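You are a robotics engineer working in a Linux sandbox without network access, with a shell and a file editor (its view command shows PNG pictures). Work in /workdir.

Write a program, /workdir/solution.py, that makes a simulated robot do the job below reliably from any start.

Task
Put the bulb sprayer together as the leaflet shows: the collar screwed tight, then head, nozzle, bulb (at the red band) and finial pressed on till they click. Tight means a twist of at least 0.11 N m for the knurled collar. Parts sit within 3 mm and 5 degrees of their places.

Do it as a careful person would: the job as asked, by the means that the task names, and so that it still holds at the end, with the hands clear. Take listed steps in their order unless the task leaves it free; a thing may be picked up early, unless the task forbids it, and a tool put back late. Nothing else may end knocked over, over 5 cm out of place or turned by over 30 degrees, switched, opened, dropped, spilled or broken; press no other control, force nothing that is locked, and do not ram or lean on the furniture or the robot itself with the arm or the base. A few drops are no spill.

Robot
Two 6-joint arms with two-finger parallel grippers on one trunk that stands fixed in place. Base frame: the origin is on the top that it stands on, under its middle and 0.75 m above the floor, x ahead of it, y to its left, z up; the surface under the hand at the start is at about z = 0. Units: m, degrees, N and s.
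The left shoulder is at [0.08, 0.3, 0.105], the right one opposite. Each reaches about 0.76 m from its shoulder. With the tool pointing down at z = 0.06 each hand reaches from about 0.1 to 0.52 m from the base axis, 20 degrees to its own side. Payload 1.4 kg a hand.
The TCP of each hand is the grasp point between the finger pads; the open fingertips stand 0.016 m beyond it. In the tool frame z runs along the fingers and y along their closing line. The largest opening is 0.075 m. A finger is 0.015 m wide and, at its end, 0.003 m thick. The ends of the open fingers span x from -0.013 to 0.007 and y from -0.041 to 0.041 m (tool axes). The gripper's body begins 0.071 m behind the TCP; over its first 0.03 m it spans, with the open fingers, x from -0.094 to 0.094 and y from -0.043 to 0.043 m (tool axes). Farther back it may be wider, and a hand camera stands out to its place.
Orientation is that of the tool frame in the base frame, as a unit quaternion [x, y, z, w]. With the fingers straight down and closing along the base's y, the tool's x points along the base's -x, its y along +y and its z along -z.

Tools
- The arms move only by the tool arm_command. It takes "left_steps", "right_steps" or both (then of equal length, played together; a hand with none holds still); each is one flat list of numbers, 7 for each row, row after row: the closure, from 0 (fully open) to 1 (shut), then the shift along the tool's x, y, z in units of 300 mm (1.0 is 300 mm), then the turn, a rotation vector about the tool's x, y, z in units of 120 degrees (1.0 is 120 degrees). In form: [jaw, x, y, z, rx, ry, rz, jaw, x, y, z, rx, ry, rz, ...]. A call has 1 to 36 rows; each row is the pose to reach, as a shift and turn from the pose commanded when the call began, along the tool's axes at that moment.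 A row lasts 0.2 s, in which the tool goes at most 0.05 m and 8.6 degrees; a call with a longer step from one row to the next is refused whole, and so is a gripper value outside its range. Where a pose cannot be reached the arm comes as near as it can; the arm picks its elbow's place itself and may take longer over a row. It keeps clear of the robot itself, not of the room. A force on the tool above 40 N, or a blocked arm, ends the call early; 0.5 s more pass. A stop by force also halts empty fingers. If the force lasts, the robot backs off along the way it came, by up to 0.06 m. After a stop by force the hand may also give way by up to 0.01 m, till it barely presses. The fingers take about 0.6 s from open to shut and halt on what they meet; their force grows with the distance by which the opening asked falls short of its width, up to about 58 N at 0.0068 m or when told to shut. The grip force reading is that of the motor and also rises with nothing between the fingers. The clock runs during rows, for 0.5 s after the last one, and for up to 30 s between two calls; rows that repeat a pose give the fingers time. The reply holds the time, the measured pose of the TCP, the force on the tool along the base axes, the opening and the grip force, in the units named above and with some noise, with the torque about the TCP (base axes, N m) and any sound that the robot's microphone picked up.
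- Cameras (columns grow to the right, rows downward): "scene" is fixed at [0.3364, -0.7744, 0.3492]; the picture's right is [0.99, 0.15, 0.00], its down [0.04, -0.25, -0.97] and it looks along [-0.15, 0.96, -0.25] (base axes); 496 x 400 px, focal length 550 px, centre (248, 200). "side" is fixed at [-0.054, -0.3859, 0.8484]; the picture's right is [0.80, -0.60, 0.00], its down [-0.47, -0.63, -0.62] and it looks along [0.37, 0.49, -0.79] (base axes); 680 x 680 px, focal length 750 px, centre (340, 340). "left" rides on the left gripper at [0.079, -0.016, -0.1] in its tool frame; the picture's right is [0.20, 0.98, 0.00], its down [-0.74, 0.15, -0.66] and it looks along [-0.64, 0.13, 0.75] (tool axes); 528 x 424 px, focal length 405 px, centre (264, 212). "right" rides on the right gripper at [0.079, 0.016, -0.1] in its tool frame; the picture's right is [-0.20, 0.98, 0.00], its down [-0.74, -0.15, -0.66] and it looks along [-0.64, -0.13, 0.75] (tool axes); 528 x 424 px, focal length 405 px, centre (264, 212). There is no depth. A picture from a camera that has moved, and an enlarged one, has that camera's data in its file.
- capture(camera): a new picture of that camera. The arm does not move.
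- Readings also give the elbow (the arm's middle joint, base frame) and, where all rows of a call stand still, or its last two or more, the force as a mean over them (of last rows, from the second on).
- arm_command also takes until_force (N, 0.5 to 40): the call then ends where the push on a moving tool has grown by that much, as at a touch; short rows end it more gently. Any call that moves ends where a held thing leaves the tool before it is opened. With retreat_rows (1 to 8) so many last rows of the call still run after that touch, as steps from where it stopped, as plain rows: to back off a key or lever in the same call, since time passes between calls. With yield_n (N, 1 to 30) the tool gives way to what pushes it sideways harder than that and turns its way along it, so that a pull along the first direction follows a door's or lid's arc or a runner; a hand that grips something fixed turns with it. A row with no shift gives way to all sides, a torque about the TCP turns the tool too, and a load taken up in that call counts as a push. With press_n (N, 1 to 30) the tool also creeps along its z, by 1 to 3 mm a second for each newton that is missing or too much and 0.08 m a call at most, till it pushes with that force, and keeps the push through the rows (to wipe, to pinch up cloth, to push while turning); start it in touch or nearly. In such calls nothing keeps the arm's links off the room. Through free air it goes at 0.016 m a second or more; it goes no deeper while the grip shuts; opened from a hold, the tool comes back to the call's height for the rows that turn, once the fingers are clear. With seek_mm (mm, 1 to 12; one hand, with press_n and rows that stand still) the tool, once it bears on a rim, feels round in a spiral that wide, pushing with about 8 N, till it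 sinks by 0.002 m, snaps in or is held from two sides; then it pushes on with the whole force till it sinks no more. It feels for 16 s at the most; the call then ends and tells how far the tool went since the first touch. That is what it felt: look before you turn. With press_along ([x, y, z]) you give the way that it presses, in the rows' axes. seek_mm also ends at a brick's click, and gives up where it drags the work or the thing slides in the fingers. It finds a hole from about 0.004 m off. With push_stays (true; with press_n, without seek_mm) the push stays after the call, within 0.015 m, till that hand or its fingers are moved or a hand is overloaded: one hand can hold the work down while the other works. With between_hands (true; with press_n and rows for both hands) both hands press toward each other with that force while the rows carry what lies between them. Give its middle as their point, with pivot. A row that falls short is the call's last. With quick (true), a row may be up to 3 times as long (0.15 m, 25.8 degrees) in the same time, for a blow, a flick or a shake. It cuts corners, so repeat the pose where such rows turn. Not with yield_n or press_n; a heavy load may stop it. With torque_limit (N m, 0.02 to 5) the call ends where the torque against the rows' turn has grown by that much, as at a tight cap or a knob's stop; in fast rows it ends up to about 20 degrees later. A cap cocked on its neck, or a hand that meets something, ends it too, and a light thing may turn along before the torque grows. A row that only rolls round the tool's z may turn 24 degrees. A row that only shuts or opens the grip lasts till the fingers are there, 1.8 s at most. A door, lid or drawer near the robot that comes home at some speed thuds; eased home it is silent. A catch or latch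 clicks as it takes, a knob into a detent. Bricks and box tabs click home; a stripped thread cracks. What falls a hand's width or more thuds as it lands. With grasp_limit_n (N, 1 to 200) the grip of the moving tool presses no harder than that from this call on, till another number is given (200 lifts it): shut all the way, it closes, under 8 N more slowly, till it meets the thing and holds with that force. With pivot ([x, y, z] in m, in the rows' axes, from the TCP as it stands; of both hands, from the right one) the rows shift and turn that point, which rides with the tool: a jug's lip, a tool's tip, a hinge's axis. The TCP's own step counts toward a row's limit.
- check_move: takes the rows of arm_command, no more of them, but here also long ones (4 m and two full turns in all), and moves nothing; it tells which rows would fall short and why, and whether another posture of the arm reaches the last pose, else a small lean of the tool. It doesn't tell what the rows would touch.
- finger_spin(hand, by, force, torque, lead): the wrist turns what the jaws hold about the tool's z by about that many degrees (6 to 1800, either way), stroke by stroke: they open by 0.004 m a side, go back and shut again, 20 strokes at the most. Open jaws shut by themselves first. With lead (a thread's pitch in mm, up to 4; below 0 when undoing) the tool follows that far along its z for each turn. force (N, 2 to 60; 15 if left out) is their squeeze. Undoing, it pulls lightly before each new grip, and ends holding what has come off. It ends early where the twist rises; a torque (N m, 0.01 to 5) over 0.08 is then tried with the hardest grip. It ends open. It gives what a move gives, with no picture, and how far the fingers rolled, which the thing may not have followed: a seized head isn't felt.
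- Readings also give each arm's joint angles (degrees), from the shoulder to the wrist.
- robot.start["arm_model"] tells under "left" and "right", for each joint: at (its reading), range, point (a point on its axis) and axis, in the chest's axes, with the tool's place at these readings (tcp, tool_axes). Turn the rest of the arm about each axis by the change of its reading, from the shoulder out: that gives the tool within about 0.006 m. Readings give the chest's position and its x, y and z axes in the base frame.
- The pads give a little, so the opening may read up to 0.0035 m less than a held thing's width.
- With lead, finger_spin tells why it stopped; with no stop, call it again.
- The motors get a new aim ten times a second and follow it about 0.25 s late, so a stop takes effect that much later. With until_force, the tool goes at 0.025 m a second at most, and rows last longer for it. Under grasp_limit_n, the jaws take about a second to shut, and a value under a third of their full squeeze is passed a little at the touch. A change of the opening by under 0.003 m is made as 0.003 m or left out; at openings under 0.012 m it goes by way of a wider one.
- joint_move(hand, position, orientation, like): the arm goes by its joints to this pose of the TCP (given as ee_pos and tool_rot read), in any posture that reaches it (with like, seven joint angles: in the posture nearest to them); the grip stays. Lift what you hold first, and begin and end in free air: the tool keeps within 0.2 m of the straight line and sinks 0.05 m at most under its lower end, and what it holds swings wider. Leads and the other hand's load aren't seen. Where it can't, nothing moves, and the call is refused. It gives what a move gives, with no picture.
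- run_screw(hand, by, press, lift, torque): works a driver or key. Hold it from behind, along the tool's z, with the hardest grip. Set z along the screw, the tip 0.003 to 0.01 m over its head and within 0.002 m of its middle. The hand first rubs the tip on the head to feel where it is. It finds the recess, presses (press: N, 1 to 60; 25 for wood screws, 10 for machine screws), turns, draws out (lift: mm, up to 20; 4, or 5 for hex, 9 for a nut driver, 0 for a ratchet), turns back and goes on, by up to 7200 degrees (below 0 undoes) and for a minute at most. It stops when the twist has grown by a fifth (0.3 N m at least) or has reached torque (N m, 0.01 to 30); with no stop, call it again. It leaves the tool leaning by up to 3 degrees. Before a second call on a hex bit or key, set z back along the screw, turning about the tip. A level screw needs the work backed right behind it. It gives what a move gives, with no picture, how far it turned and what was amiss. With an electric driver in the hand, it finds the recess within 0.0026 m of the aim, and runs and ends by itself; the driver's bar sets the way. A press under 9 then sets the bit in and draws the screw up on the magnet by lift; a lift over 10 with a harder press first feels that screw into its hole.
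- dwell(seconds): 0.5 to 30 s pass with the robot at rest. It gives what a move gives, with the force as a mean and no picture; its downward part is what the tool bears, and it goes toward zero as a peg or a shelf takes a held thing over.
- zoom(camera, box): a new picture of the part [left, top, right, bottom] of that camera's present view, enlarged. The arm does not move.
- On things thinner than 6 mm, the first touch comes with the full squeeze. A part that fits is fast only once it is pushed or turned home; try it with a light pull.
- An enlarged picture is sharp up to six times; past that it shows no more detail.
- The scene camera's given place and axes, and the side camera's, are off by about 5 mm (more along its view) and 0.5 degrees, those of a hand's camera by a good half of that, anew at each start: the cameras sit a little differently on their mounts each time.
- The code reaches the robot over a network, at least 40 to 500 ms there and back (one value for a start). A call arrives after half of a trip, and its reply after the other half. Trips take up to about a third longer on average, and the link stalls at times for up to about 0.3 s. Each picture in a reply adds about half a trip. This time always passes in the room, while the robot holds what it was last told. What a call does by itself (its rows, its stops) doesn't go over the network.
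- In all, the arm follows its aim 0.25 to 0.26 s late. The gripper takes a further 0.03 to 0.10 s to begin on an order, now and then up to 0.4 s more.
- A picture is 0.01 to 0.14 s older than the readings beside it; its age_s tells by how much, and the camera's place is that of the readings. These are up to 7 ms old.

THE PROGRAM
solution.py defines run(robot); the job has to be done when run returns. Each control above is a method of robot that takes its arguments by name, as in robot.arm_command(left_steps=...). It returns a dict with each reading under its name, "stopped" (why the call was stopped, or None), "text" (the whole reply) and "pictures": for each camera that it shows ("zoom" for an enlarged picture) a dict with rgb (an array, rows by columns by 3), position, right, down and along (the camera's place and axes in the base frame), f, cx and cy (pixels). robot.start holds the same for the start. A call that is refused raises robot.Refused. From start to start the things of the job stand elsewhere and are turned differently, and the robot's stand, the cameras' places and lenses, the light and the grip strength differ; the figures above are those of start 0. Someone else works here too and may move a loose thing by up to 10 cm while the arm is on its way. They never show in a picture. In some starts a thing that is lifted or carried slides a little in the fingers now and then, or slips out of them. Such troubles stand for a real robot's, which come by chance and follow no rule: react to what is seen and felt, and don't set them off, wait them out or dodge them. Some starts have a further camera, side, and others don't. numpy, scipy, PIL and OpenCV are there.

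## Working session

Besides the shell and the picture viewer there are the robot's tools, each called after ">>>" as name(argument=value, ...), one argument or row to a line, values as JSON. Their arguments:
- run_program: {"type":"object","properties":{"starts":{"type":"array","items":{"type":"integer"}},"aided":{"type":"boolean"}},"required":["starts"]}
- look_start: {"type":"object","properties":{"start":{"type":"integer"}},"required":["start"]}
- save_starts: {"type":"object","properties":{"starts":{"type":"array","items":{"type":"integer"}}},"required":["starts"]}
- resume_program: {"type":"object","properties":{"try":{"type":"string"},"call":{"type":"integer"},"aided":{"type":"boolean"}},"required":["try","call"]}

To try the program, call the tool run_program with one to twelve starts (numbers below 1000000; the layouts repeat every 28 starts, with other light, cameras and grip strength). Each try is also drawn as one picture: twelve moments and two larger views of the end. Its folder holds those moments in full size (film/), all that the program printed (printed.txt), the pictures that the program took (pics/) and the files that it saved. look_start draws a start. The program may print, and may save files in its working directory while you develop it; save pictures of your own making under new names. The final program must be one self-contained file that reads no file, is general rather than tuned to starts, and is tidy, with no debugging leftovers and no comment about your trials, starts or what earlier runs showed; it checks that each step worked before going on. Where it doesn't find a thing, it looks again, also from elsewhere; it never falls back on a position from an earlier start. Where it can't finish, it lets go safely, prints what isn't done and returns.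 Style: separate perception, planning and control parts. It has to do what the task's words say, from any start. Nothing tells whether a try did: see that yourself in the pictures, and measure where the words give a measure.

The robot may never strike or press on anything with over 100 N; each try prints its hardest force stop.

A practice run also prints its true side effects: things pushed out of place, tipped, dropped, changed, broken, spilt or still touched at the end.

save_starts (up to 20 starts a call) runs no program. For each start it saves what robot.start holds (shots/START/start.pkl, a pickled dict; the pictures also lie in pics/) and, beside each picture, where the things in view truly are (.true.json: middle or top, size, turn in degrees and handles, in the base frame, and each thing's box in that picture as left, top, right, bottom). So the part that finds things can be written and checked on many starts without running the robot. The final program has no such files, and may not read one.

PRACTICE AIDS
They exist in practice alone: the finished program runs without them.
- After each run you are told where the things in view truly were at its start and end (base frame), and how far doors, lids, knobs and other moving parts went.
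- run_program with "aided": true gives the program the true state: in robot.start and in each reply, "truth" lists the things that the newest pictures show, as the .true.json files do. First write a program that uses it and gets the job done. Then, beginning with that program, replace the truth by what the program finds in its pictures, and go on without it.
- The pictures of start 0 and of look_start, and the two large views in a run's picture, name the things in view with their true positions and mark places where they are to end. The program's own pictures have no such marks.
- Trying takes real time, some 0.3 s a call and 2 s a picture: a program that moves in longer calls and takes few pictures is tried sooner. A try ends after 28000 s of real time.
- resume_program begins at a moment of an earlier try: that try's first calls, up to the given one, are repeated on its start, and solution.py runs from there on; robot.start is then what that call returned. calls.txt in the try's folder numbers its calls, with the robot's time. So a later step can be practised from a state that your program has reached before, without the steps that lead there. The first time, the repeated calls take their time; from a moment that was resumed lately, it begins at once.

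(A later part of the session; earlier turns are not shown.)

```bash
cd /workdir; cat tmp/mock.txt | cut -c1-420; tail -22 runs/030_start3/log.txt; for s in 5 16 22; do echo "--- $s"; grep -E "^(MISHAP|== check|take|Traceback|.*Error|   cpu)" runs/030_start$s/log.txt | grep -v "checkpoint mishap" | cut -c1-150; done
```

```text
1 fla:l -5/4 LAY rin:l 0/0 tub:l -15/14 col:l 0/0 gcl32 gcl32 gcl32 gcl32 gcl32 hea:r 75/25 noz:r -90/0 fla:l -10/17 bul:r 90/0 fla:l -5/60 fin:l -80/19 The sprayer is together. | calls 146 rows 1097 32s
3 fla:r -15/14 LAY rin:r 0/0 
   MISHAP the left hand has no view of the ring's seat | present:253 < fit:316 < persist:411
 
   MISHAP the left hand has no view of the ring's seat | present:253 < fit:316 < persist:411
 rin:r 0/0 
   MISHAP the left hand has no view of the ring's seat | present:253 < fit:316 < persist:411
 
   MISHAP the left hand has no view of the ring's seat | present:253 < fit:316 < persist:411
 rin:r 0/0 
   MISHAP the left hand has no view of the ring's seat | present:253 < fit:316 < persist:411
 
   MISHAP the left hand has no view of the ring's seat | present:253 < fit:316 < persist:411
 Not done: the ring, the dip tube, the collar, tightening the collar, the head, the nozzle, the bulb, the finial. | calls 54 rows 323 9s
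2 fla:r -10/9 LAY rin:l 0/0 tub:l -15/14 col:l 0/0 gcl32 gcl32 gcl32 gcl32 gcl32 hea:r -75/25 noz:r -90/0 fla:l 20/19 bul:r 90/0 fla:l -10/75 fin:l -150/29 LAY 
   MISHAP no clear route for the left hand | go:33 < take:171 < take:46 < fetch:210
 fin:l -150/29 LAY 
   MISHAP no clear route for the left hand | go:33 < take:171 < take:46 < fetch:210
 fin:l -150/29 LAY 
   MISHAP no clear route for the left hand | go:33 < take:171 < take:46 < fetch:210
 fin:l -150/29 LAY 
   MISHAP no clear route for the left hand | go:33 < take:171 < take:46 < fetch:210
 fin:l -150/29 LAY 
   MISHAP no clear route for the left hand | go:33 < take:171 < take:46 < fetch:210
 fin:l -150/29 LAY 
   MISHAP no clear route for the left hand | go:33 < take:171 < take:46 < fetch:210
 Not done: the finial. | calls 133 rows 992 72s
4 fla:l -15/14 LAY rin:l 0/0 tub:l -15/14 col:l 0/0 gcl32 gcl32 gcl32 gcl32 gcl32 hea:r 70/11 noz:r -90/0 fla:l -10/17 bul:r 90/0 fla:l -10/60 fin:l 100/0 LAY fin:r 65/34 The sprayer is together. | calls 156 rows 1170 43s
5 fla:l -10/9 LAY rin:l 0/0 tub:l -15/14 col:l -30/29 LAY 
   MISHAP no clear route for the left hand | go:33 < lay:201 < fetch:215 < fit:315
 gcl32 gcl32 gcl32 gcl32 gcl32 hea:r -100/0 LAY hea:l 75/25 gcl20 noz:r -90/0 fla:l -5/15 bul:r 90/0 fla:l -5/60 fin:l -75/24 The sprayer is together. | calls 165 rows 1244 60s
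6 fla:l -10/9 LAY rin:l 0/0 tub:l -15/14 col:l 0/0 gcl32 gcl32 gcl32 gcl32 gcl32 hea:l 90/4 LAY hea:l 75/25 gcl19 noz:r -90/0 fla:l -5/15 bul:r 90/0 fla:l -5/60 fin:l -55/25 The sprayer is together. | calls 164 rows 1290 54s
8 rin:l 0/0 tub:l -15/14 col:l 0/0 gcl32 gcl32 gcl32 gcl32 gcl32 hea:r 75/25 noz:r -90/0 fla:l -5/15 bul:r 90/0 fla:l -5/60 fin:r 65/34 The sprayer is together. | calls 135 rows 1028 33s
7 fla:r -10/9 LAY rin:l 0/0 tub:l -15/14 col:l 0/0 gcl32 gcl32 gcl32 gcl32 gcl32 hea:r -80/21 noz:r -90/0 fla:l 25/24 bul:r 90/0 fla:l -10/75 fin:l -105/5 LAY fin:r 65/34 The sprayer is together. | calls 159 rows 1236 44s
9 fla:l -10/9 LAY rin:l 0/0 tub:l -15/14 col:l 0/0 gcl32 gcl32 gcl32 gcl32 gcl32 hea:r -65/36 noz:r -90/0 fla:l 20/19 bul:r 90/0 fla:l -10/75 fin:l 65/34 The sprayer is together. | calls 146 rows 1112 41s
10 fla:l -10/9 LAY rin:r 5/4 tub:l -15/14 col:l 0/0 gcl32 gcl32 gcl32 gcl32 gcl32 hea:r 80/21 
   MISHAP the head can't be put on as it is held | seatings:414 < present:244 < fit:316 < persist:411
 
   MISHAP the head can't be put on as it is held | seatings:414 < present:244 < fit:316 < persist:411
 hea:r 75/25 noz:r -90/0 fla:l -5/15 bul:r 90/0 fla:l -5/60 fin:l -65/34 The sprayer is together. | calls 159 rows 1149 44s
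11 fla:l -5/4 LAY rin:l 0/0 tub:l -15/14 col:l 0/0 gcl32 gcl32 gcl32 gcl32 gcl32 hea:r 75/50 noz:r -90/0 fla:l -5/15 bul:r 90/0 fla:l -5/60 fin:l -110/10 LAY fin:r 65/34 The sprayer is together. | calls 157 rows 1219 47s
12 fla:l -10/9 LAY rin:l 0/0 tub:l -15/14 col:l 0/0 gcl32 gcl32 gcl32 gcl32 gcl32 hea:r 75/25 noz:r -90/0 fla:l -5/15 bul:r 90/0 fla:l -5/60 fin:l 100/0 LAY fin:r 65/34 The sprayer is together. | calls 156 rows 1191 48s
13 fla:r -10/9 LAY rin:l 0/0 tub:l -15/14 col:l 0/0 gcl32 gcl32 gcl32 gcl32 gcl32 hea:r -80/21 noz:r -90/0 fla:l 15/14 bul:r 90/0 fla:l -10/75 fin:l -75/24 The sprayer is together. | calls 147 rows 1107 37s
14 fla:l -10/9 LAY rin:l 0/0 tub:l -15/14 col:l 0/0 gcl32 gcl32 gcl32 gcl32 gcl32 hea:r 75/25 noz:r -90/0 fla:l -5/15 bul:r 90/0 fla:l -5/60 fin:l 90/8 LAY fin:r 65/34 The sprayer is together. | calls 156 rows 1151 47s
15 fla:l -10/9 LAY rin:l 0/0 tub:l -15/14 col:l 0/0 gcl32 gcl32 gcl32 gcl32 gcl32 
   MISHAP no way to take the head | fetch:513 < fetch:209 < fit:315 < persist:411
 
   MISHAP no way to take the head | fetch:513 < fetch:209 < fit:315 < persist:411
 
   MISHAP no way to take the head | fetch:513 < fetch:209 < fit:315 < persist:411
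 
   MISHAP no way to take the head | fetch:513 < fetch:209 < fit:315 < persist:411
 
   MISHAP no way to take the head | fetch:513 < fetch:209 < fit:315 < persist:411
 
   MISHAP no way to take the head | fetch:513 < fetch:209 < fit:315 < persist:411
 Not done: the head, the nozzle, the bulb, the finial. | calls 73 rows 624 43s
16 fla:l -10/9 LAY rin:l 5/4 tub:l -15/14 col:l 0/0 gcl32 gcl32 gcl32 gcl32 gcl32 hea:l 100/0 LAY hea:r -65/36 noz:r -90/0 fla:l 20/19 bul:r 90/0 fla:l -10/75 fin:r -150/42 LAY fin:l -75/24 The sprayer is together. | calls 169 rows 1327 56s
17 fla:l -10/9 LAY rin:l 0/0 tub:l -15/14 col:l 0/0 gcl32 gcl32 gcl32 gcl32 gcl32 hea:l 75/25 gcl19 noz:r -90/0 fla:l -5/15 bul:r 90/0 fla:l -5/60 fin:l -60/22 The sprayer is together. | calls 153 rows 1186 44s
19 fla:r -10/9 LAY rin:l 0/0 tub:l -15/14 col:l 0/0 gcl32 gcl32 gcl32 gcl32 gcl32 hea:r 70/30 noz:r -90/0 fla:l -5/15 bul:r 90/0 fla:l -5/60 fin:l -80/19 The sprayer is together. | calls 146 rows 1087 44s
18 fla:r -10/9 LAY rin:l 0/0 tub:l -15/14 col:l 0/0 gcl32 gcl32 gcl32 gcl32 gcl32 hea:r -70/30 noz:r -90/0 fla:l 20/19 bul:r 90/0 fla:l -10/75 fin:r 60/39 
   MISHAP no clear route for the right hand | go:33 < take:171 < take:46 < fetch:210
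 fin:r 60/39 
   MISHAP no clear route for the right hand | go:33 < take:171 < take:46 < fetch:210
 fin:r 60/39 
   MISHAP no clear route for the right hand | go:33 < take:171 < take:46 < fetch:210
 fin:r 60/39 
   MISHAP no clear route for the right hand | go:33 < take:171 < take:46 < fetch:210
 fin:r 60/39 
   MISHAP no clear route for the right hand | go:33 < take:171 < take:46 < fetch:210
 fin:r 60/39 
   MISHAP no clear route for the right hand | go:33 < take:171 < take:46 < fetch:210
 Not done: the finial. | calls 134 rows 998 68s
20 fla:l -10/9 LAY rin:l 0/0 tub:l -15/14 col:l 0/0 gcl32 gcl32 gcl32 gcl32 gcl32 hea:l 70/30 gcl18 noz:r -90/0 fla:l -5/15 bul:r 90/0 fla:l -5/75 fin:l -65/34 The sprayer is together. | calls 155 rows 1173 44s
21 fla:l -15/14 LAY rin:l 0/0 tub:l -15/14 col:l 0/0 gcl32 gcl32 gcl32 gcl32 gcl32 hea:r 75/25 noz:r -90/0 fla:l -10/17 bul:r 90/0 fla:l -10/60 fin:l 105/5 LAY fin:r 65/34 The sprayer is together. | calls 156 rows 1194 53s
22 fla:l -10/10 LAY rin:r 0/0 tub:l -15/14 col:l 0/0 gcl32 gcl32 gcl32 gcl32 gcl32 hea:l 115/14 LAY hea:l -65/36 gcl22 noz:r -90/0 fla:l -5/15 bul:r 90/0 fla:l -5/60 fin:l -65/34 
   MISHAP no clear route for the left hand | go:33 < take:171 < take:46 < fetch:210
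 fin:l -65/34 
   MISHAP no clear route for the left hand | go:33 < take:171 < take:46 < fetch:210
 fin:l -65/34 
   MISHAP no clear route for the left hand | go:33 < take:171 < take:46 < fetch:210
 fin:l -65/34 
   MISHAP no clear route for the left hand | go:33 < take:171 < take:46 < fetch:210
 fin:l -65/34 
   MISHAP no clear route for the left hand | go:33 < take:171 < take:46 < fetch:210
 fin:l -65/34 
   MISHAP no clear route for the left hand | go:33 < take:171 < take:46 < fetch:210
 Not done: the finial. | calls 150 rows 1105 76s
23 fla:l -10/9 LAY rin:l 0/0 tub:l -15/14 col:l 0/0 gcl32 gcl32 gcl32 gcl32 gcl32 hea:r 70/31 noz:r -90/0 fla:l -5/15 bul:r 90/0 fla:l -10/60 
   MISHAP no way to take the finial | fetch:513 < fetch:209 < fit:315 < persist:411
 
   MISHAP no way to take the finial | fetch:513 < fetch:209 < fit:315 < persist:411
 
   MISHAP no way to take the finial | fetch:513 < fetch:209 < fit:315 < persist:411
 
   MISHAP no way to take the finial | fetch:513 < fetch:209 < fit:315 < persist:411
 
   MISHAP no way to take the finial | fetch:513 < fetch:209 < fit:315 < persist:411
 
   MISHAP no way to take the finial | fetch:513 < fetch:209 < fit:315 < persist:411
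 Not done: the finial. | calls 130 rows 970 86s
24 fla:l -10/9 LAY rin:l 0/0 tub:l -15/14 col:l 0/0 gcl32 gcl32 gcl32 gcl32 gcl32 hea:l 70/33 gcl19 noz:r -90/0 fla:l -5/15 bul:r 90/0 fla:l -5/60 fin:l 100/0 LAY fin:r 65/34 The sprayer is together. | calls 164 rows 1235 55s
26 fla:l -5/4 LAY rin:l 0/0 tub:l -15/14 col:l 0/0 gcl32 gcl32 gcl32 gcl32 gcl32 hea:l 70/31 gcl18 noz:r -90/0 fla:l -5/15 bul:r 90/0 fla:l -10/60 fin:l 55/44 The sprayer is together. | calls 152 rows 1114 42s
25 fla:r -10/9 LAY rin:l 0/0 tub:l -15/14 col:l 0/0 gcl32 gcl32 gcl32 gcl32 gcl32 hea:l 105/3 LAY hea:r -65/36 noz:r -90/0 fla:l 25/24 bul:r 90/0 fla:l -10/75 fin:r 45/35 
   MISHAP no clear route for the right hand | go:33 < take:171 < take:46 < fetch:210
 fin:r 45/35 
   MISHAP no clear route for the right hand | go:33 < take:171 < take:46 < fetch:210
 fin:r 45/35 
   MISHAP no clear route for the right hand | go:33 < take:171 < take:46 < fetch:210
 fin:r 45/35 
   MISHAP no clear route for the right hand | go:33 < take:171 < take:46 < fetch:210
 fin:r 45/35 
   MISHAP no clear route for the right hand | go:33 < take:171 < take:46 < fetch:210
 fin:r 45/35 
   MISHAP no clear route for the right hand | go:33 < take:171 < take:46 < fetch:210
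 Not done: the finial. | calls 144 rows 1094 72s
27 fla:l -10/9 LAY rin:l 0/0 tub:l -15/14 col:l 0/0 gcl32 gcl32 gcl32 gcl32 gcl32 hea:l 75/25 gcl19 noz:r -90/0 fla:l -5/15 bul:r 90/0 fla:l -10/60 fin:l 55/25 
   MISHAP no clear route for the left hand | go:33 < take:171 < take:46 < fetch:210
 fin:l 55/25 
   MISHAP no clear route for the left hand | go:33 < take:171 < take:46 < fetch:210
 fin:l 55/25 
   MISHAP no clear route for the left hand | go:33 < take:171 < take:46 < fetch:210
 fin:l 55/25 
   MISHAP no clear route for the left hand | go:33 < take:171 < take:46 < fetch:210
 fin:l 55/25 
   MISHAP no clear route for the left hand | go:33 < take:171 < take:46 < fetch:210
 fin:l 55/25 
   MISHAP no clear route for the left hand | go:33 < take:171 < take:46 < fetch:210
 Not done: the finial. | calls 139 rows 1082 55s
  File "solution.py", line 2178, in run
    job.persist(step, job, *arguments)
    ~~~~~~~~~~~^^^^^^^^^^^^^^^^^^^^^^^
  File "solution.py", line 2299, in persist
    _persist(job,step,*a); save(job,step.__name__+''.join(a[1:])); P('   cpu %.0f'%time.process_time())
    ~~~~~~~~^^^^^^^^^^^^^
  File "solution.py", line 2148, in persist
    return step(*arguments)
  File "solution.py", line 1828, in survey
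    self.locate(name, views)
    ~~~~~~~~~~~^^^^^^^^^^^^^
  File "solution.py", line 1854, in locate
    views += self.scan(hand, points, (0.01 + ramp(points[:, 1] * SIDE[hand], -0.16, -0.06)) / (0.3 + finder.shown(points)), count)
             ~~~~~~~~~^^^^^^^^^^^^^^^^^^^^^^^^^^^^^^^^^^^^^^^^^^^^^^^^^^^^^^^^^^^^^^^^^^^^^^^^^^^^^^^^^^^^^^^^^^^^^^^^^^^^^^^^^^^^
  File "solution.py", line 1801, in scan
    for tool in self.planner.survey(hand, points, wanted, count, 0.11):
                ~~~~~~~~~~~~~~~~~~~^^^^^^^^^^^^^^^^^^^^^^^^^^^^^^^^^^^
  File "solution.py", line 1349, in survey
    worth = np.array([self.shown(hand, tool, points) for tool in tools]) * ramp(cdist(cameras[:, :3, 3], points), 0.55, 0.3)
            ~~~~~~~~~~~~~~~~~~~~~~~~~~~~~~~~~~~~~~~~~~~~~~~~~~~~~~~~~~~~~^~~~~~~~~~~~~~~~~~~~~~~~~~~~~~~~~~~~~~~~~~~~~~~~~~~
ValueError: operands could not be broadcast together with shapes (0,) (0,8) 

--- 5
== checkpoint survey call 37 real 74s
== checkpoint survey call 37 real 84s
   cpu 7
take flacon left lean -5 LAY #37
take ring left lean 0  #49
== checkpoint fitring call 74 real 169s
   cpu 15
take tube left lean -15  #74
== checkpoint fittube call 106 real 229s
   cpu 20
take collar left lean 0  #106
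== checkpoint fitcollar call 144 real 284s
   cpu 23
MISHAP #150 the flacon is not where it was | grip_collar:2077 < tighten:2088 < persist:2148
MISHAP #240 the flacon is not where it was | recheck:1871 < grip_collar:2066 < tighten:2088 < persist:2148
== checkpoint tightencollar call 265 real 524s
   cpu 34
take head right lean 75  #265
== checkpoint fithead call 301 real 590s
   cpu 41
take nozzle right lean -90  #301
take flacon left lean -16  #310
== checkpoint fitnozzle call 346 real 672s
   cpu 49
take bulb right lean 90  #346
take flacon left lean -61  #360
== checkpoint fitbulb call 399 real 777s
   cpu 58
take finial left lean -90 LAY #399
take finial right lean 65  #412
== checkpoint fitfinial call 485 real 888s
   cpu 80
--- 16
== checkpoint survey call 37 real 77s
== checkpoint survey call 37 real 87s
   cpu 7
take flacon left lean -10 LAY #37
take ring left lean 0  #49
MISHAP #52 the ring is not where it was | recheck:1871 < take:1909 < take:2295 < fetch:1947
take ring left lean 0  #61
== checkpoint fitring call 90 real 216s
   cpu 17
take tube left lean -15  #90
== checkpoint fittube call 124 real 269s
   cpu 21
take collar left lean 0  #124
== checkpoint fitcollar call 174 real 324s
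   cpu 25
MISHAP #189 the flacon is not where it was | grip_collar:2077 < tighten:2088 < persist:2148
MISHAP #244 the flacon is not where it was | grip_collar:2077 < tighten:2088 < persist:2148
MISHAP #263 the flacon is not where it was | recheck:1871 < grip_collar:2066 < tighten:2088 < persist:2148
MISHAP #274 the flacon is not where it was | recheck:1871 < grip_collar:2066 < tighten:2088 < persist:2148
MISHAP #286 the flacon is not where it was | recheck:1871 < grip_collar:2066 < tighten:2088 < persist:2148
MISHAP #304 the flacon is not where it was | recheck:1871 < grip_collar:2066 < tighten:2088 < persist:2148
--- 22
== checkpoint survey call 37 real 73s
== checkpoint survey call 60 real 150s
   cpu 8
take flacon left lean -10 LAY #60
take ring right lean 0  #71
MISHAP #74 the right hand stopped on its way: out of reach | travel:1776 < go:1771 < take:1908 < take:2295
take ring right lean 0  #74
MISHAP #75 the right hand stopped on its way: out of reach | travel:1776 < go:1771 < take:1908 < take:2295
take ring right lean 0  #75
MISHAP #104 the ring is not where it was | measure:1894 < put_on:2030 < fit:2054 < persist:2148
take ring right lean 0  #121
MISHAP #189 the ring does not go on | put_on:2044 < fit:2054 < persist:2148
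MISHAP #191 no place to lay the ring down | laying:1522 < regroup:2138 < persist:2147
== checkpoint fitring call 227 real 379s
   cpu 41
take tube left lean -15  #227
== checkpoint fittube call 269 real 423s
   cpu 48
take collar left lean 0  #269
== checkpoint fitcollar call 307 real 459s
   cpu 52
MISHAP #313 the flacon is not where it was | grip_collar:2077 < tighten:2088 < persist:2148
MISHAP #393 the flacon is not where it was | grip_collar:2077 < tighten:2088 < persist:2148
MISHAP #449 the flacon is not where it was | grip_collar:2077 < tighten:2088 < persist:2148
MISHAP #505 the flacon is not where it was | grip_collar:2077 < tighten:2088 < persist:2148
MISHAP #529 the flacon is not where it was | grip_collar:2077 < tighten:2088 < persist:2148
== checkpoint tightencollar call 585 real 916s
   cpu 92
take head right lean 120 LAY #585
take head left lean -65  #596
== checkpoint fithead call 649 real 1025s
   cpu 106
take nozzle right lean -90  #658
take flacon left lean 15  #666
== checkpoint fitnozzle call 697 real 1100s
   cpu 116
take bulb right lean 90  #697
take flacon left lean -61  #706
== checkpoint fitbulb call 741 real 1170s
   cpu 124
take finial left lean -65  #741
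== checkpoint fitfinial call 787 real 1231s
   cpu 135
```

View /workdir/runs/030_start16/film.png

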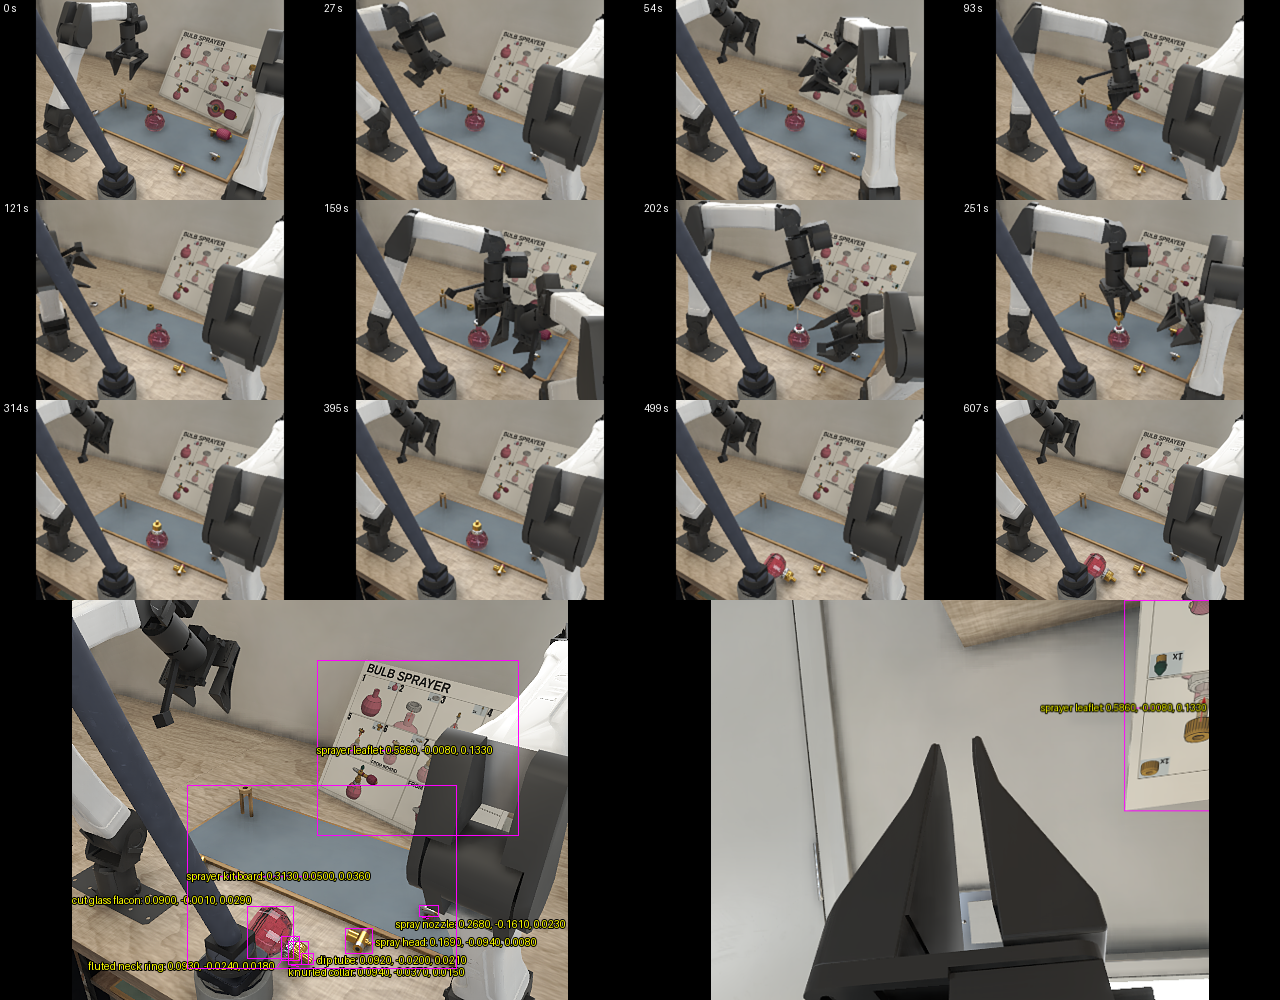

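```bash
cd /workdir; awk '/checkpoint fitcollar/{f=1} f{print}' runs/030_start16/log.txt | grep -v "cand\|locate" | cut -c1-230 | head -70
```

```text
== checkpoint fitcollar call 174 real 324s
   cpu 25
  steer 0.9/3.6 0.3/1.5
   #181 295s arm_command {'torque_limit': 0.2} l F[-0.8  0.7 16.8] T[-0.38, -0.27, 0.08] gap27.2  
  turned 218.27778238824902 0
  steer 4.1/2.3 2.1/-0.5 3.0/-1.3
MISHAP #189 the flacon is not where it was | grip_collar:2077 < tighten:2088 < persist:2148
== checkpoint mishap189 call 189 real 354s
  fit054 flacon d[ 0.3 -0.8  1.7] a0.1 s0.50 c0.90 n387; views
  steer 0.6/1.4
   #238 437s arm_command {'torque_limit': 0.2} r F[ 1.4 -0.2 21.4] T[-0.21, -0.01, 0.08] gap27.2  
  turned 430.1826809607475 0
  steer 0.6/0.3
MISHAP #244 the flacon is not where it was | grip_collar:2077 < tighten:2088 < persist:2148
== checkpoint mishap244 call 244 real 442s
  fit057 flacon d[ 4.6 -1.8  0.5] a0.1 s0.24 c0.31 n370; views
MISHAP #263 the flacon is not where it was | recheck:1871 < grip_collar:2066 < tighten:2088 < persist:2148
== checkpoint mishap263 call 263 real 466s
  fit059 flacon d[ 3.3  1.9 -0.4] a0.2 s0.24 c0.32 n365; views
MISHAP #274 the flacon is not where it was | recheck:1871 < grip_collar:2066 < tighten:2088 < persist:2148
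== checkpoint mishap274 call 274 real 482s
  fit061 flacon d[ 4.8 -0.6  0.4] a0.1 s0.22 c0.31 n369; views
MISHAP #286 the flacon is not where it was | recheck:1871 < grip_collar:2066 < tighten:2088 < persist:2148
== checkpoint mishap286 call 286 real 500s
  fit064 flacon d[ 3.  -0.2  0.1] a0.1 s0.23 c0.33 n373; views
MISHAP #304 the flacon is not where it was | recheck:1871 < grip_collar:2066 < tighten:2088 < persist:2148
== checkpoint mishap304 call 304 real 529s
```

```bash
cd /workdir; awk '/checkpoint fitcollar/{f=1} /checkpoint tighten/{f=0} f{print}' runs/030_start5/log.txt | grep -v "cand" | cut -c1-200 | head -70; grep -n "" runs/030_start5/calls.txt | sed -n 140,156p | cut -c1-200
```

```text
== checkpoint fitcollar call 144 real 284s
   cpu 23
  steer 2.1/0.2 0.3/0.0
MISHAP #150 the flacon is not where it was | grip_collar:2077 < tighten:2088 < persist:2148
== checkpoint mishap150 call 150 real 295s
  locate flacon 0.00 None 0
  locate flacon 0.36 [239.6  24.6   9. ] 4
  locate flacon 0.36 [239.6  24.6   9. ] 7
  locate flacon 0.47 [241.5  20.4   9. ] 17
  fit052 flacon d[-0.3 -2.8  2.5] a0.1 s0.46 c0.93 n376; views
  steer 1.2/1.0 0.2/-0.0
   #200 359s arm_command {'torque_limit': 0.2} l F[-2.6  5.1  2.1] T[-0.15, 0.05, -0.1] gap27.1 STOP stopped in row 25 (left hand): the torque grew by the amount asked; the commanded pose is now the m
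  turned 163.39694398849588 0
  steer 1.3/3.9 0.5/2.0
   #207 379s arm_command {'torque_limit': 0.2} l F[-0.6 -1.5 19.8] T[0.2, 0.26, 0.08] gap26.9  
  turned 381.2883812154481 0
  steer 4.5/2.4 5.6/-1.0 2.8/-1.4 0.5/-1.1
   #217 402s arm_command {'torque_limit': 0.2} l F[ 0.4 -0.5 18.8] T[0.08, 0.22, 0.1] gap26.5  
  turned 599.2876217647027 0
  steer 3.9/4.3 4.2/-0.1 6.0/-1.9 1.9/-0.7
   #227 425s arm_command {'torque_limit': 0.2} l F[-1.8  0.8 20.5] T[-0.17, 0.16, 0.04] gap27.1  
  turned 817.5207220752312 0
  steer 5.6/3.7 5.0/2.7 4.0/1.3
   #236 446s arm_command {'torque_limit': 0.2} l F[-2.   4.   1.1] T[-0.07, 0.02, 0.01] gap26.2 STOP stopped in row 20 (left hand): the torque grew by the amount asked; the commanded pose is now the m
  turned 944.92399167079 1
  fit053 flacon d[-0.2  1.7  0.4] a0.1 s0.26 c0.45 n385; views
MISHAP #240 the flacon is not where it was | recheck:1871 < grip_collar:2066 < tighten:2088 < persist:2148
== checkpoint mishap240 call 240 real 480s
  locate flacon 0.00 None 0
  locate flacon 0.37 [238.4  27.8   9. ] 4
  locate flacon 0.58 [237.9  32.    9. ] 7
  fit057 flacon d[ 0.8 -0.1  0.7] a0.5 s0.48 c0.95 n373; views
  steer 0.5/1.7
   #264 517s arm_command {'torque_limit': 0.2} l F[ 2.2 -3.9  5.6] T[-0.01, -0.13, -0.01] gap27.1 STOP stopped in row 12 (left hand): the torque grew by the amount asked; the commanded pose is now the
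  turned 1018.021454005646 1
140:140 216.8 s zoom
141:141 218.9 s arm_command
142:142 219.0 s zoom
143:143 219.2 s zoom
144:144 220.6 s arm_command
145:145 226.8 s arm_command
146:146 233.0 s arm_command
147:147 233.9 s arm_command
148:148 234.8 s arm_command
149:149 235.8 s arm_command
150:150 236.9 s arm_command
151:151 241.6 s arm_command
152:152 242.8 s arm_command
153:153 247.5 s arm_command
154:154 247.7 s capture
155:155 249.4 s arm_command
156:156 249.6 s capture
```

```bash
cd /workdir; sed -n 95,242p src/b_models.py
```

```text
class Shape:
    """A rigid thing made of turned solids."""

    def __init__(self, *lathes, spacing=2.5 * MM):
        self.lathes = lathes
        skin = np.vstack([lathe.skin(spacing) for lathe in lathes])
        self.skin = skin[self.distance(skin[:, :3]) > -0.4 * MM]
        self.coloured = self.skin[np.isin(self.skin[:, 6], (NONE, DARK), invert=True)]
        self.shares = np.bincount(self.coloured[:, 6].astype(int), minlength=DARK + 1) / len(self.coloured)
        self.hull = np.vstack([lathe.rims() for lathe in lathes])
        self.centre = (self.hull.min(0) + self.hull.max(0)) / 2 * Z
        self.radius = norm(self.hull - self.centre).max()

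    def distance(self, points):
        return np.min([lathe.distance(points) for lathe in self.lathes], axis=0)

    def edges(self, eye, spacing):
        return np.vstack([lathe.edges(eye, spacing) for lathe in self.lathes])


def rod(radius, low, high, material=NONE, placed=np.eye(4)):
    return Lathe([(0, low, material), (radius, low, material), (radius, high, material), (0, high, NONE)], placed)


# Every part has its axis along z and is put on in the direction -z. The head's red band is at +x.
CROSS_HEIGHT, CROSS_HALF, PIN_LENGTH = 22.2 * MM, 19 * MM, 8 * MM
PIN = [(0, 0, BRASS), (1.8, 0, BRASS), (2.85, 1.8, BRASS)]
SHAPES = {
    "flacon": Shape(Lathe([(0, 0, GLASS), (24.5, 0, GLASS), (34.1, 12.7, GLASS), (35.3, 29.4, GLASS), (27, 48.7, GLASS), (13, 55.7, GLASS),
                           (9.7, 55.7, GLASS), (9.7, 78, GLASS), (5.7, 78, GLASS), (5.7, 60, NONE), (0, 60, NONE)]), spacing=5 * MM),
    "ring": Shape(Lathe([(10.6, 0, SILVER), (15.8, 0, SILVER), (16.7, 3, SILVER), (16.7, 7, SILVER), (15.8, 10, SILVER), (10.6, 10, SILVER)])),
    "tube": Shape(Lathe([(0, -60, NONE), (1.8, -60, WHITE), (1.8, -6, NONE), (4.8, -6, NONE), (4.8, 0, NONE), (9, 0, WHITE), (9, 2, WHITE),
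                         (4.6, 2, BRASS), (4.6, 19, BRASS), (3.6, 20, BRASS), (0, 20, NONE)])),
    "collar": Shape(Lathe([(10.3, 0, BRASS), (13, 0, BRASS), (13.7, 4, BRASS), (13.7, 12, BRASS), (13, 16, BRASS), (5.6, 16, BRASS),
                           (5.6, 12.8, NONE), (10.3, 12.8, NONE)])),
    "head": Shape(Lathe([(5.4, 0, BRASS), (8.3, 0, BRASS), (9, 0.7, BRASS), (9, 15.2, BRASS), (8.3, 15.9, BRASS), (0, 15.9, NONE),
                         (0, 13, NONE), (5.4, 13, BRASS)]),
                  Lathe([(0, -19, DARK), (3.2, -19, BRASS), (6.9, -19, BRASS), (7.5, -18.4, SILVER), (7.5, -11.8, BRASS), (7.5, 11.8, RED),
                         (7.5, 18.4, BRASS), (6.9, 19, BRASS), (3.2, 19, DARK), (0, 19, NONE)], pose(Z * CROSS_HEIGHT, axes(X, Z))),
                  Lathe([(0, 24, BRASS), (5.8, 24, BRASS), (5.8, 30.8, BRASS), (2.9, 30.8, BRASS), (2.9, 36.6, BRASS), (2, 37.5, BRASS), (0, 37.5, NONE)])),
    "nozzle": Shape(Lathe(PIN + [(2.85, 8, SILVER), (6.5, 8, SILVER), (6.5, 24, SILVER), (2.3, 34, SILVER), (0, 34, NONE)])),
    "bulb": Shape(Lathe(PIN + [(2.85, 8, BRASS), (6.2, 8, BRASS), (6.2, 30, RED), (8, 30, RED), (12.8, 33, RED), (17, 42, RED), (17, 66, RED),
                               (12.6, 75, RED), (8, 78, RED), (6.4, 78, BRASS), (4.6, 83, BRASS), (0, 83, NONE)]), spacing=3.5 * MM),
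    "finial": Shape(Lathe([(3.4, 0, BRASS), (6, 0, BRASS), (6.5, 0.5, BRASS), (6.5, 9, GREEN), (8.5, 13.2, GREEN), (7.2, 19.4, GREEN), (2.1, 26, GREEN),
                           (0, 26, NONE), (0, 8, NONE), (3.4, 8, BRASS)])),
}

# How far each part's axis leans when it rests on a flat top, the likeliest way first.
REST_TILTS = {"flacon": (0,), "ring": (0, 90), "tube": (83.5, 104), "collar": (0, 180, 90), "head": (101, 0), "nozzle": (90,),
              "bulb": (72, 90), "finial": (99, 81, 0, 180)}


def resting(name, place, tilt, yaw, spin=0):
    """Pose of a part with its middle over a place on the top that bears it."""
    shape, R = SHAPES[name], turn(Z, yaw) @ turn(X, tilt) @ turn(Z, spin)
    return pose(place - R @ shape.centre * [1, 1, 0] - Z * (shape.hull @ R[2]).min(), R)


BOARD_TOP = 0.009
BOARD_HALF, MAT_HALF = np.array([0.115, 0.28]), np.array([0.107, 0.272])


def box_distance(points, low, high):
    beyond = np.maximum(np.asarray(low) - points, points - np.asarray(high))
    return norm(np.maximum(beyond, 0)) + np.minimum(beyond.max(-1), 0)


def box_points(low, high, spacing):
    """Points on the faces of a box."""
    grid = np.stack(np.meshgrid(*(np.linspace(a, b, 2 + int((b - a) / spacing)) for a, b in zip(low, high))), -1).reshape(-1, 3)
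    return grid[box_distance(grid, low, high) > -1e-6]


def balls(points, radius=0.0):
    return np.column_stack([points, np.broadcast_to(radius, len(points))])


# The tube's stand and the two cradles, as boxes (mm) from the middle of the board's top.
FIXTURES = [np.vstack([box_points(np.array(low) * MM, np.array(high) * MM, 3.5 * MM) for low, high in boxes]) for boxes in (
    [((42, 207, 0), (48, 213, 56)), ((42, 227, 0), (48, 233, 56)), ((33, 208, 56), (57, 232, 63))],
    [((-55, -218, 0), (-35, -212, 11)), ((-55, -209, 0), (-35, -205, 7.5))],
    [((55, -162.5, 0), (75, -154.5, 17)), ((53, -206, 0), (77, -186, 4))])]

# Where the parts in the stand and the cradles lie, from the same point.
STOWED = {"tube": pose(np.array([45, 220, 63]) * MM), "nozzle": pose(np.array([-45, -228, 14]) * MM, axes(Y, Z)),
          "bulb": pose(np.array([65, -142.5, 20]) * MM, axes(-Y, Z))}

# Where each part sits when it is on, in the flacon's frame, and how far it travels on the way there.
HEAD_SEAT = 83.2 * MM
SEATS = {"ring": pose(Z * 55.7 * MM), "tube": pose(Z * 78 * MM), "collar": pose(Z * 67.2 * MM), "head": pose(Z * HEAD_SEAT),
         "nozzle": pose([PIN_LENGTH - CROSS_HALF, 0, HEAD_SEAT + CROSS_HEIGHT], axes(-X, Z)),
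         "bulb": pose([CROSS_HALF - PIN_LENGTH, 0, HEAD_SEAT + CROSS_HEIGHT], axes(X, Z)), "finial": pose(Z * (HEAD_SEAT + 30.8 * MM))}
TRAVEL = {"ring": 22.3 * MM, "tube": 60 * MM, "collar": 30.8 * MM, "head": 14.8 * MM, "nozzle": PIN_LENGTH, "bulb": PIN_LENGTH, "finial": 6.7 * MM}

# One finger's outline as its camera sees it (mm, tool axes; y counts from the pad outward).
FINGER_OUTLINE = np.array([[7, 23.7, -51], [7, 7.6, -11.8], [7, 2.7, 15], [7, 1.5, 15.5], [7, 0.1, 15.6], [-4.5, 0.2, 15.5],
                           [-16.3, 0.2, 2], [-38.5, 1, -25], [-74.4, 5.3, -41]]) * MM
FINGER_FRONT, FINGER_TIP, FINGER_ROOT, FULL_GAP = 7 * MM, 15.7 * MM, -0.071, 0.075
FINGER_BACK = np.array([[-100, -76, -40, -17, -5], [-46, -41, -25, 2, 15.7]]) * MM
FINGER_THICKNESS = np.array([[-52, -11.8, 15.7], [24, 7.6, 2.7]]) * MM
PALM = np.array([[-100, -48, -85], [10, 48, -55]]) * MM


def gripper_distance(points, gap):
    """About how far points (tool frame) lie from the fingers and the palm."""
    x, y, z = points[..., 0], np.abs(points[..., 1]) - gap / 2, points[..., 2]
    below = (z - np.interp(x, *FINGER_BACK)) * np.where(x < FINGER_BACK[0, -1], 0.66, 1)
    beyond = np.stack([np.maximum(x - FINGER_FRONT, FINGER_BACK[0, 0] - x), np.maximum(-y, y - np.interp(z, *FINGER_THICKNESS)),
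                       np.maximum(below, FINGER_ROOT - z)], -1)
    return np.minimum(norm(np.maximum(beyond, 0)) + np.minimum(beyond.max(-1), 0), box_distance(points, *PALM))


@functools.lru_cache(maxsize=64)
def gripper_points(gap, spacing):
    """Points on the fingers and the palm (tool frame)."""
    rows = []
    for z in np.unique(np.r_[FINGER_BACK[1], np.arange(FINGER_BACK[1, 0], FINGER_TIP, spacing)]):
        back = np.interp(z, *FINGER_BACK[::-1])
        for x in np.linspace(back, FINGER_FRONT, 2 + int((FINGER_FRONT - back) / spacing)):
            rows += [(x, side * (gap / 2 + y), z) for side in (1, -1) for y in (0, np.interp(z, *FINGER_THICKNESS))]
    return np.vstack([rows, box_points(*PALM, 2 * spacing)])


def arm_balls(hand):
    """Balls that cover an arm behind its palm: the link that carries each, and its centre and radius."""
    rods = [(0, (0, 0, -70), (0, 0, 0), 55, 2), (1, (0, 0, 60), (0, 0, 264), 43, 5), (2, (5, 0, 25), (5, 0, 25), 55, 1),
            (2, (70, 0, 60), (245, 0, 60), 37, 5),
            (3, (0, 0, -74), (60, 0, -74), 38, 2), (3, (45, 0, -25), (45, 0, -25), 36, 1), (6, (-44, 0, -135), (-44, 0, -100), 38, 2),
            (6, (0, 0, -108), (60, -12 * SIDE[hand], -108), 14, 4), (6, (86, -16 * SIDE[hand], -104), (86, -16 * SIDE[hand], -104), 23, 1)]
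    rows = np.vstack([np.column_stack([np.full(count, link), np.linspace(a, b, count) * MM, np.full(count, radius * MM)])
                      for link, a, b, radius, count in rods])
    return rows[:, 0].astype(int), rows[:, 1:4], rows[:, 4]


ARM_BALLS = {hand: arm_balls(hand) for hand in HANDS}
# What the robot's own guard keeps free round each of those balls, against the other arm.
ARM_MARGINS = np.select([ARM_BALLS["left"][0] == 3, ARM_BALLS["left"][0] < 3], [20 * MM, 14 * MM])
MAST = np.array([[0, 0, 0.02, 0.06], [-0.01, 0, 0.08, 0.05], [-0.03, 0, 0.14, 0.04], [-0.055, 0, 0.2, 0.04]])


def ball_centres(hand, frames):
    """Centres (..., ball, 3) of an arm's balls for its link frames."""
    links, centres, _ = ARM_BALLS[hand]
    T = np.stack(frames, -3)[..., links, :, :]
    return np.einsum("...kij,kj->...ki", T[..., :3, :3], centres) + T[..., :3, 3]
```

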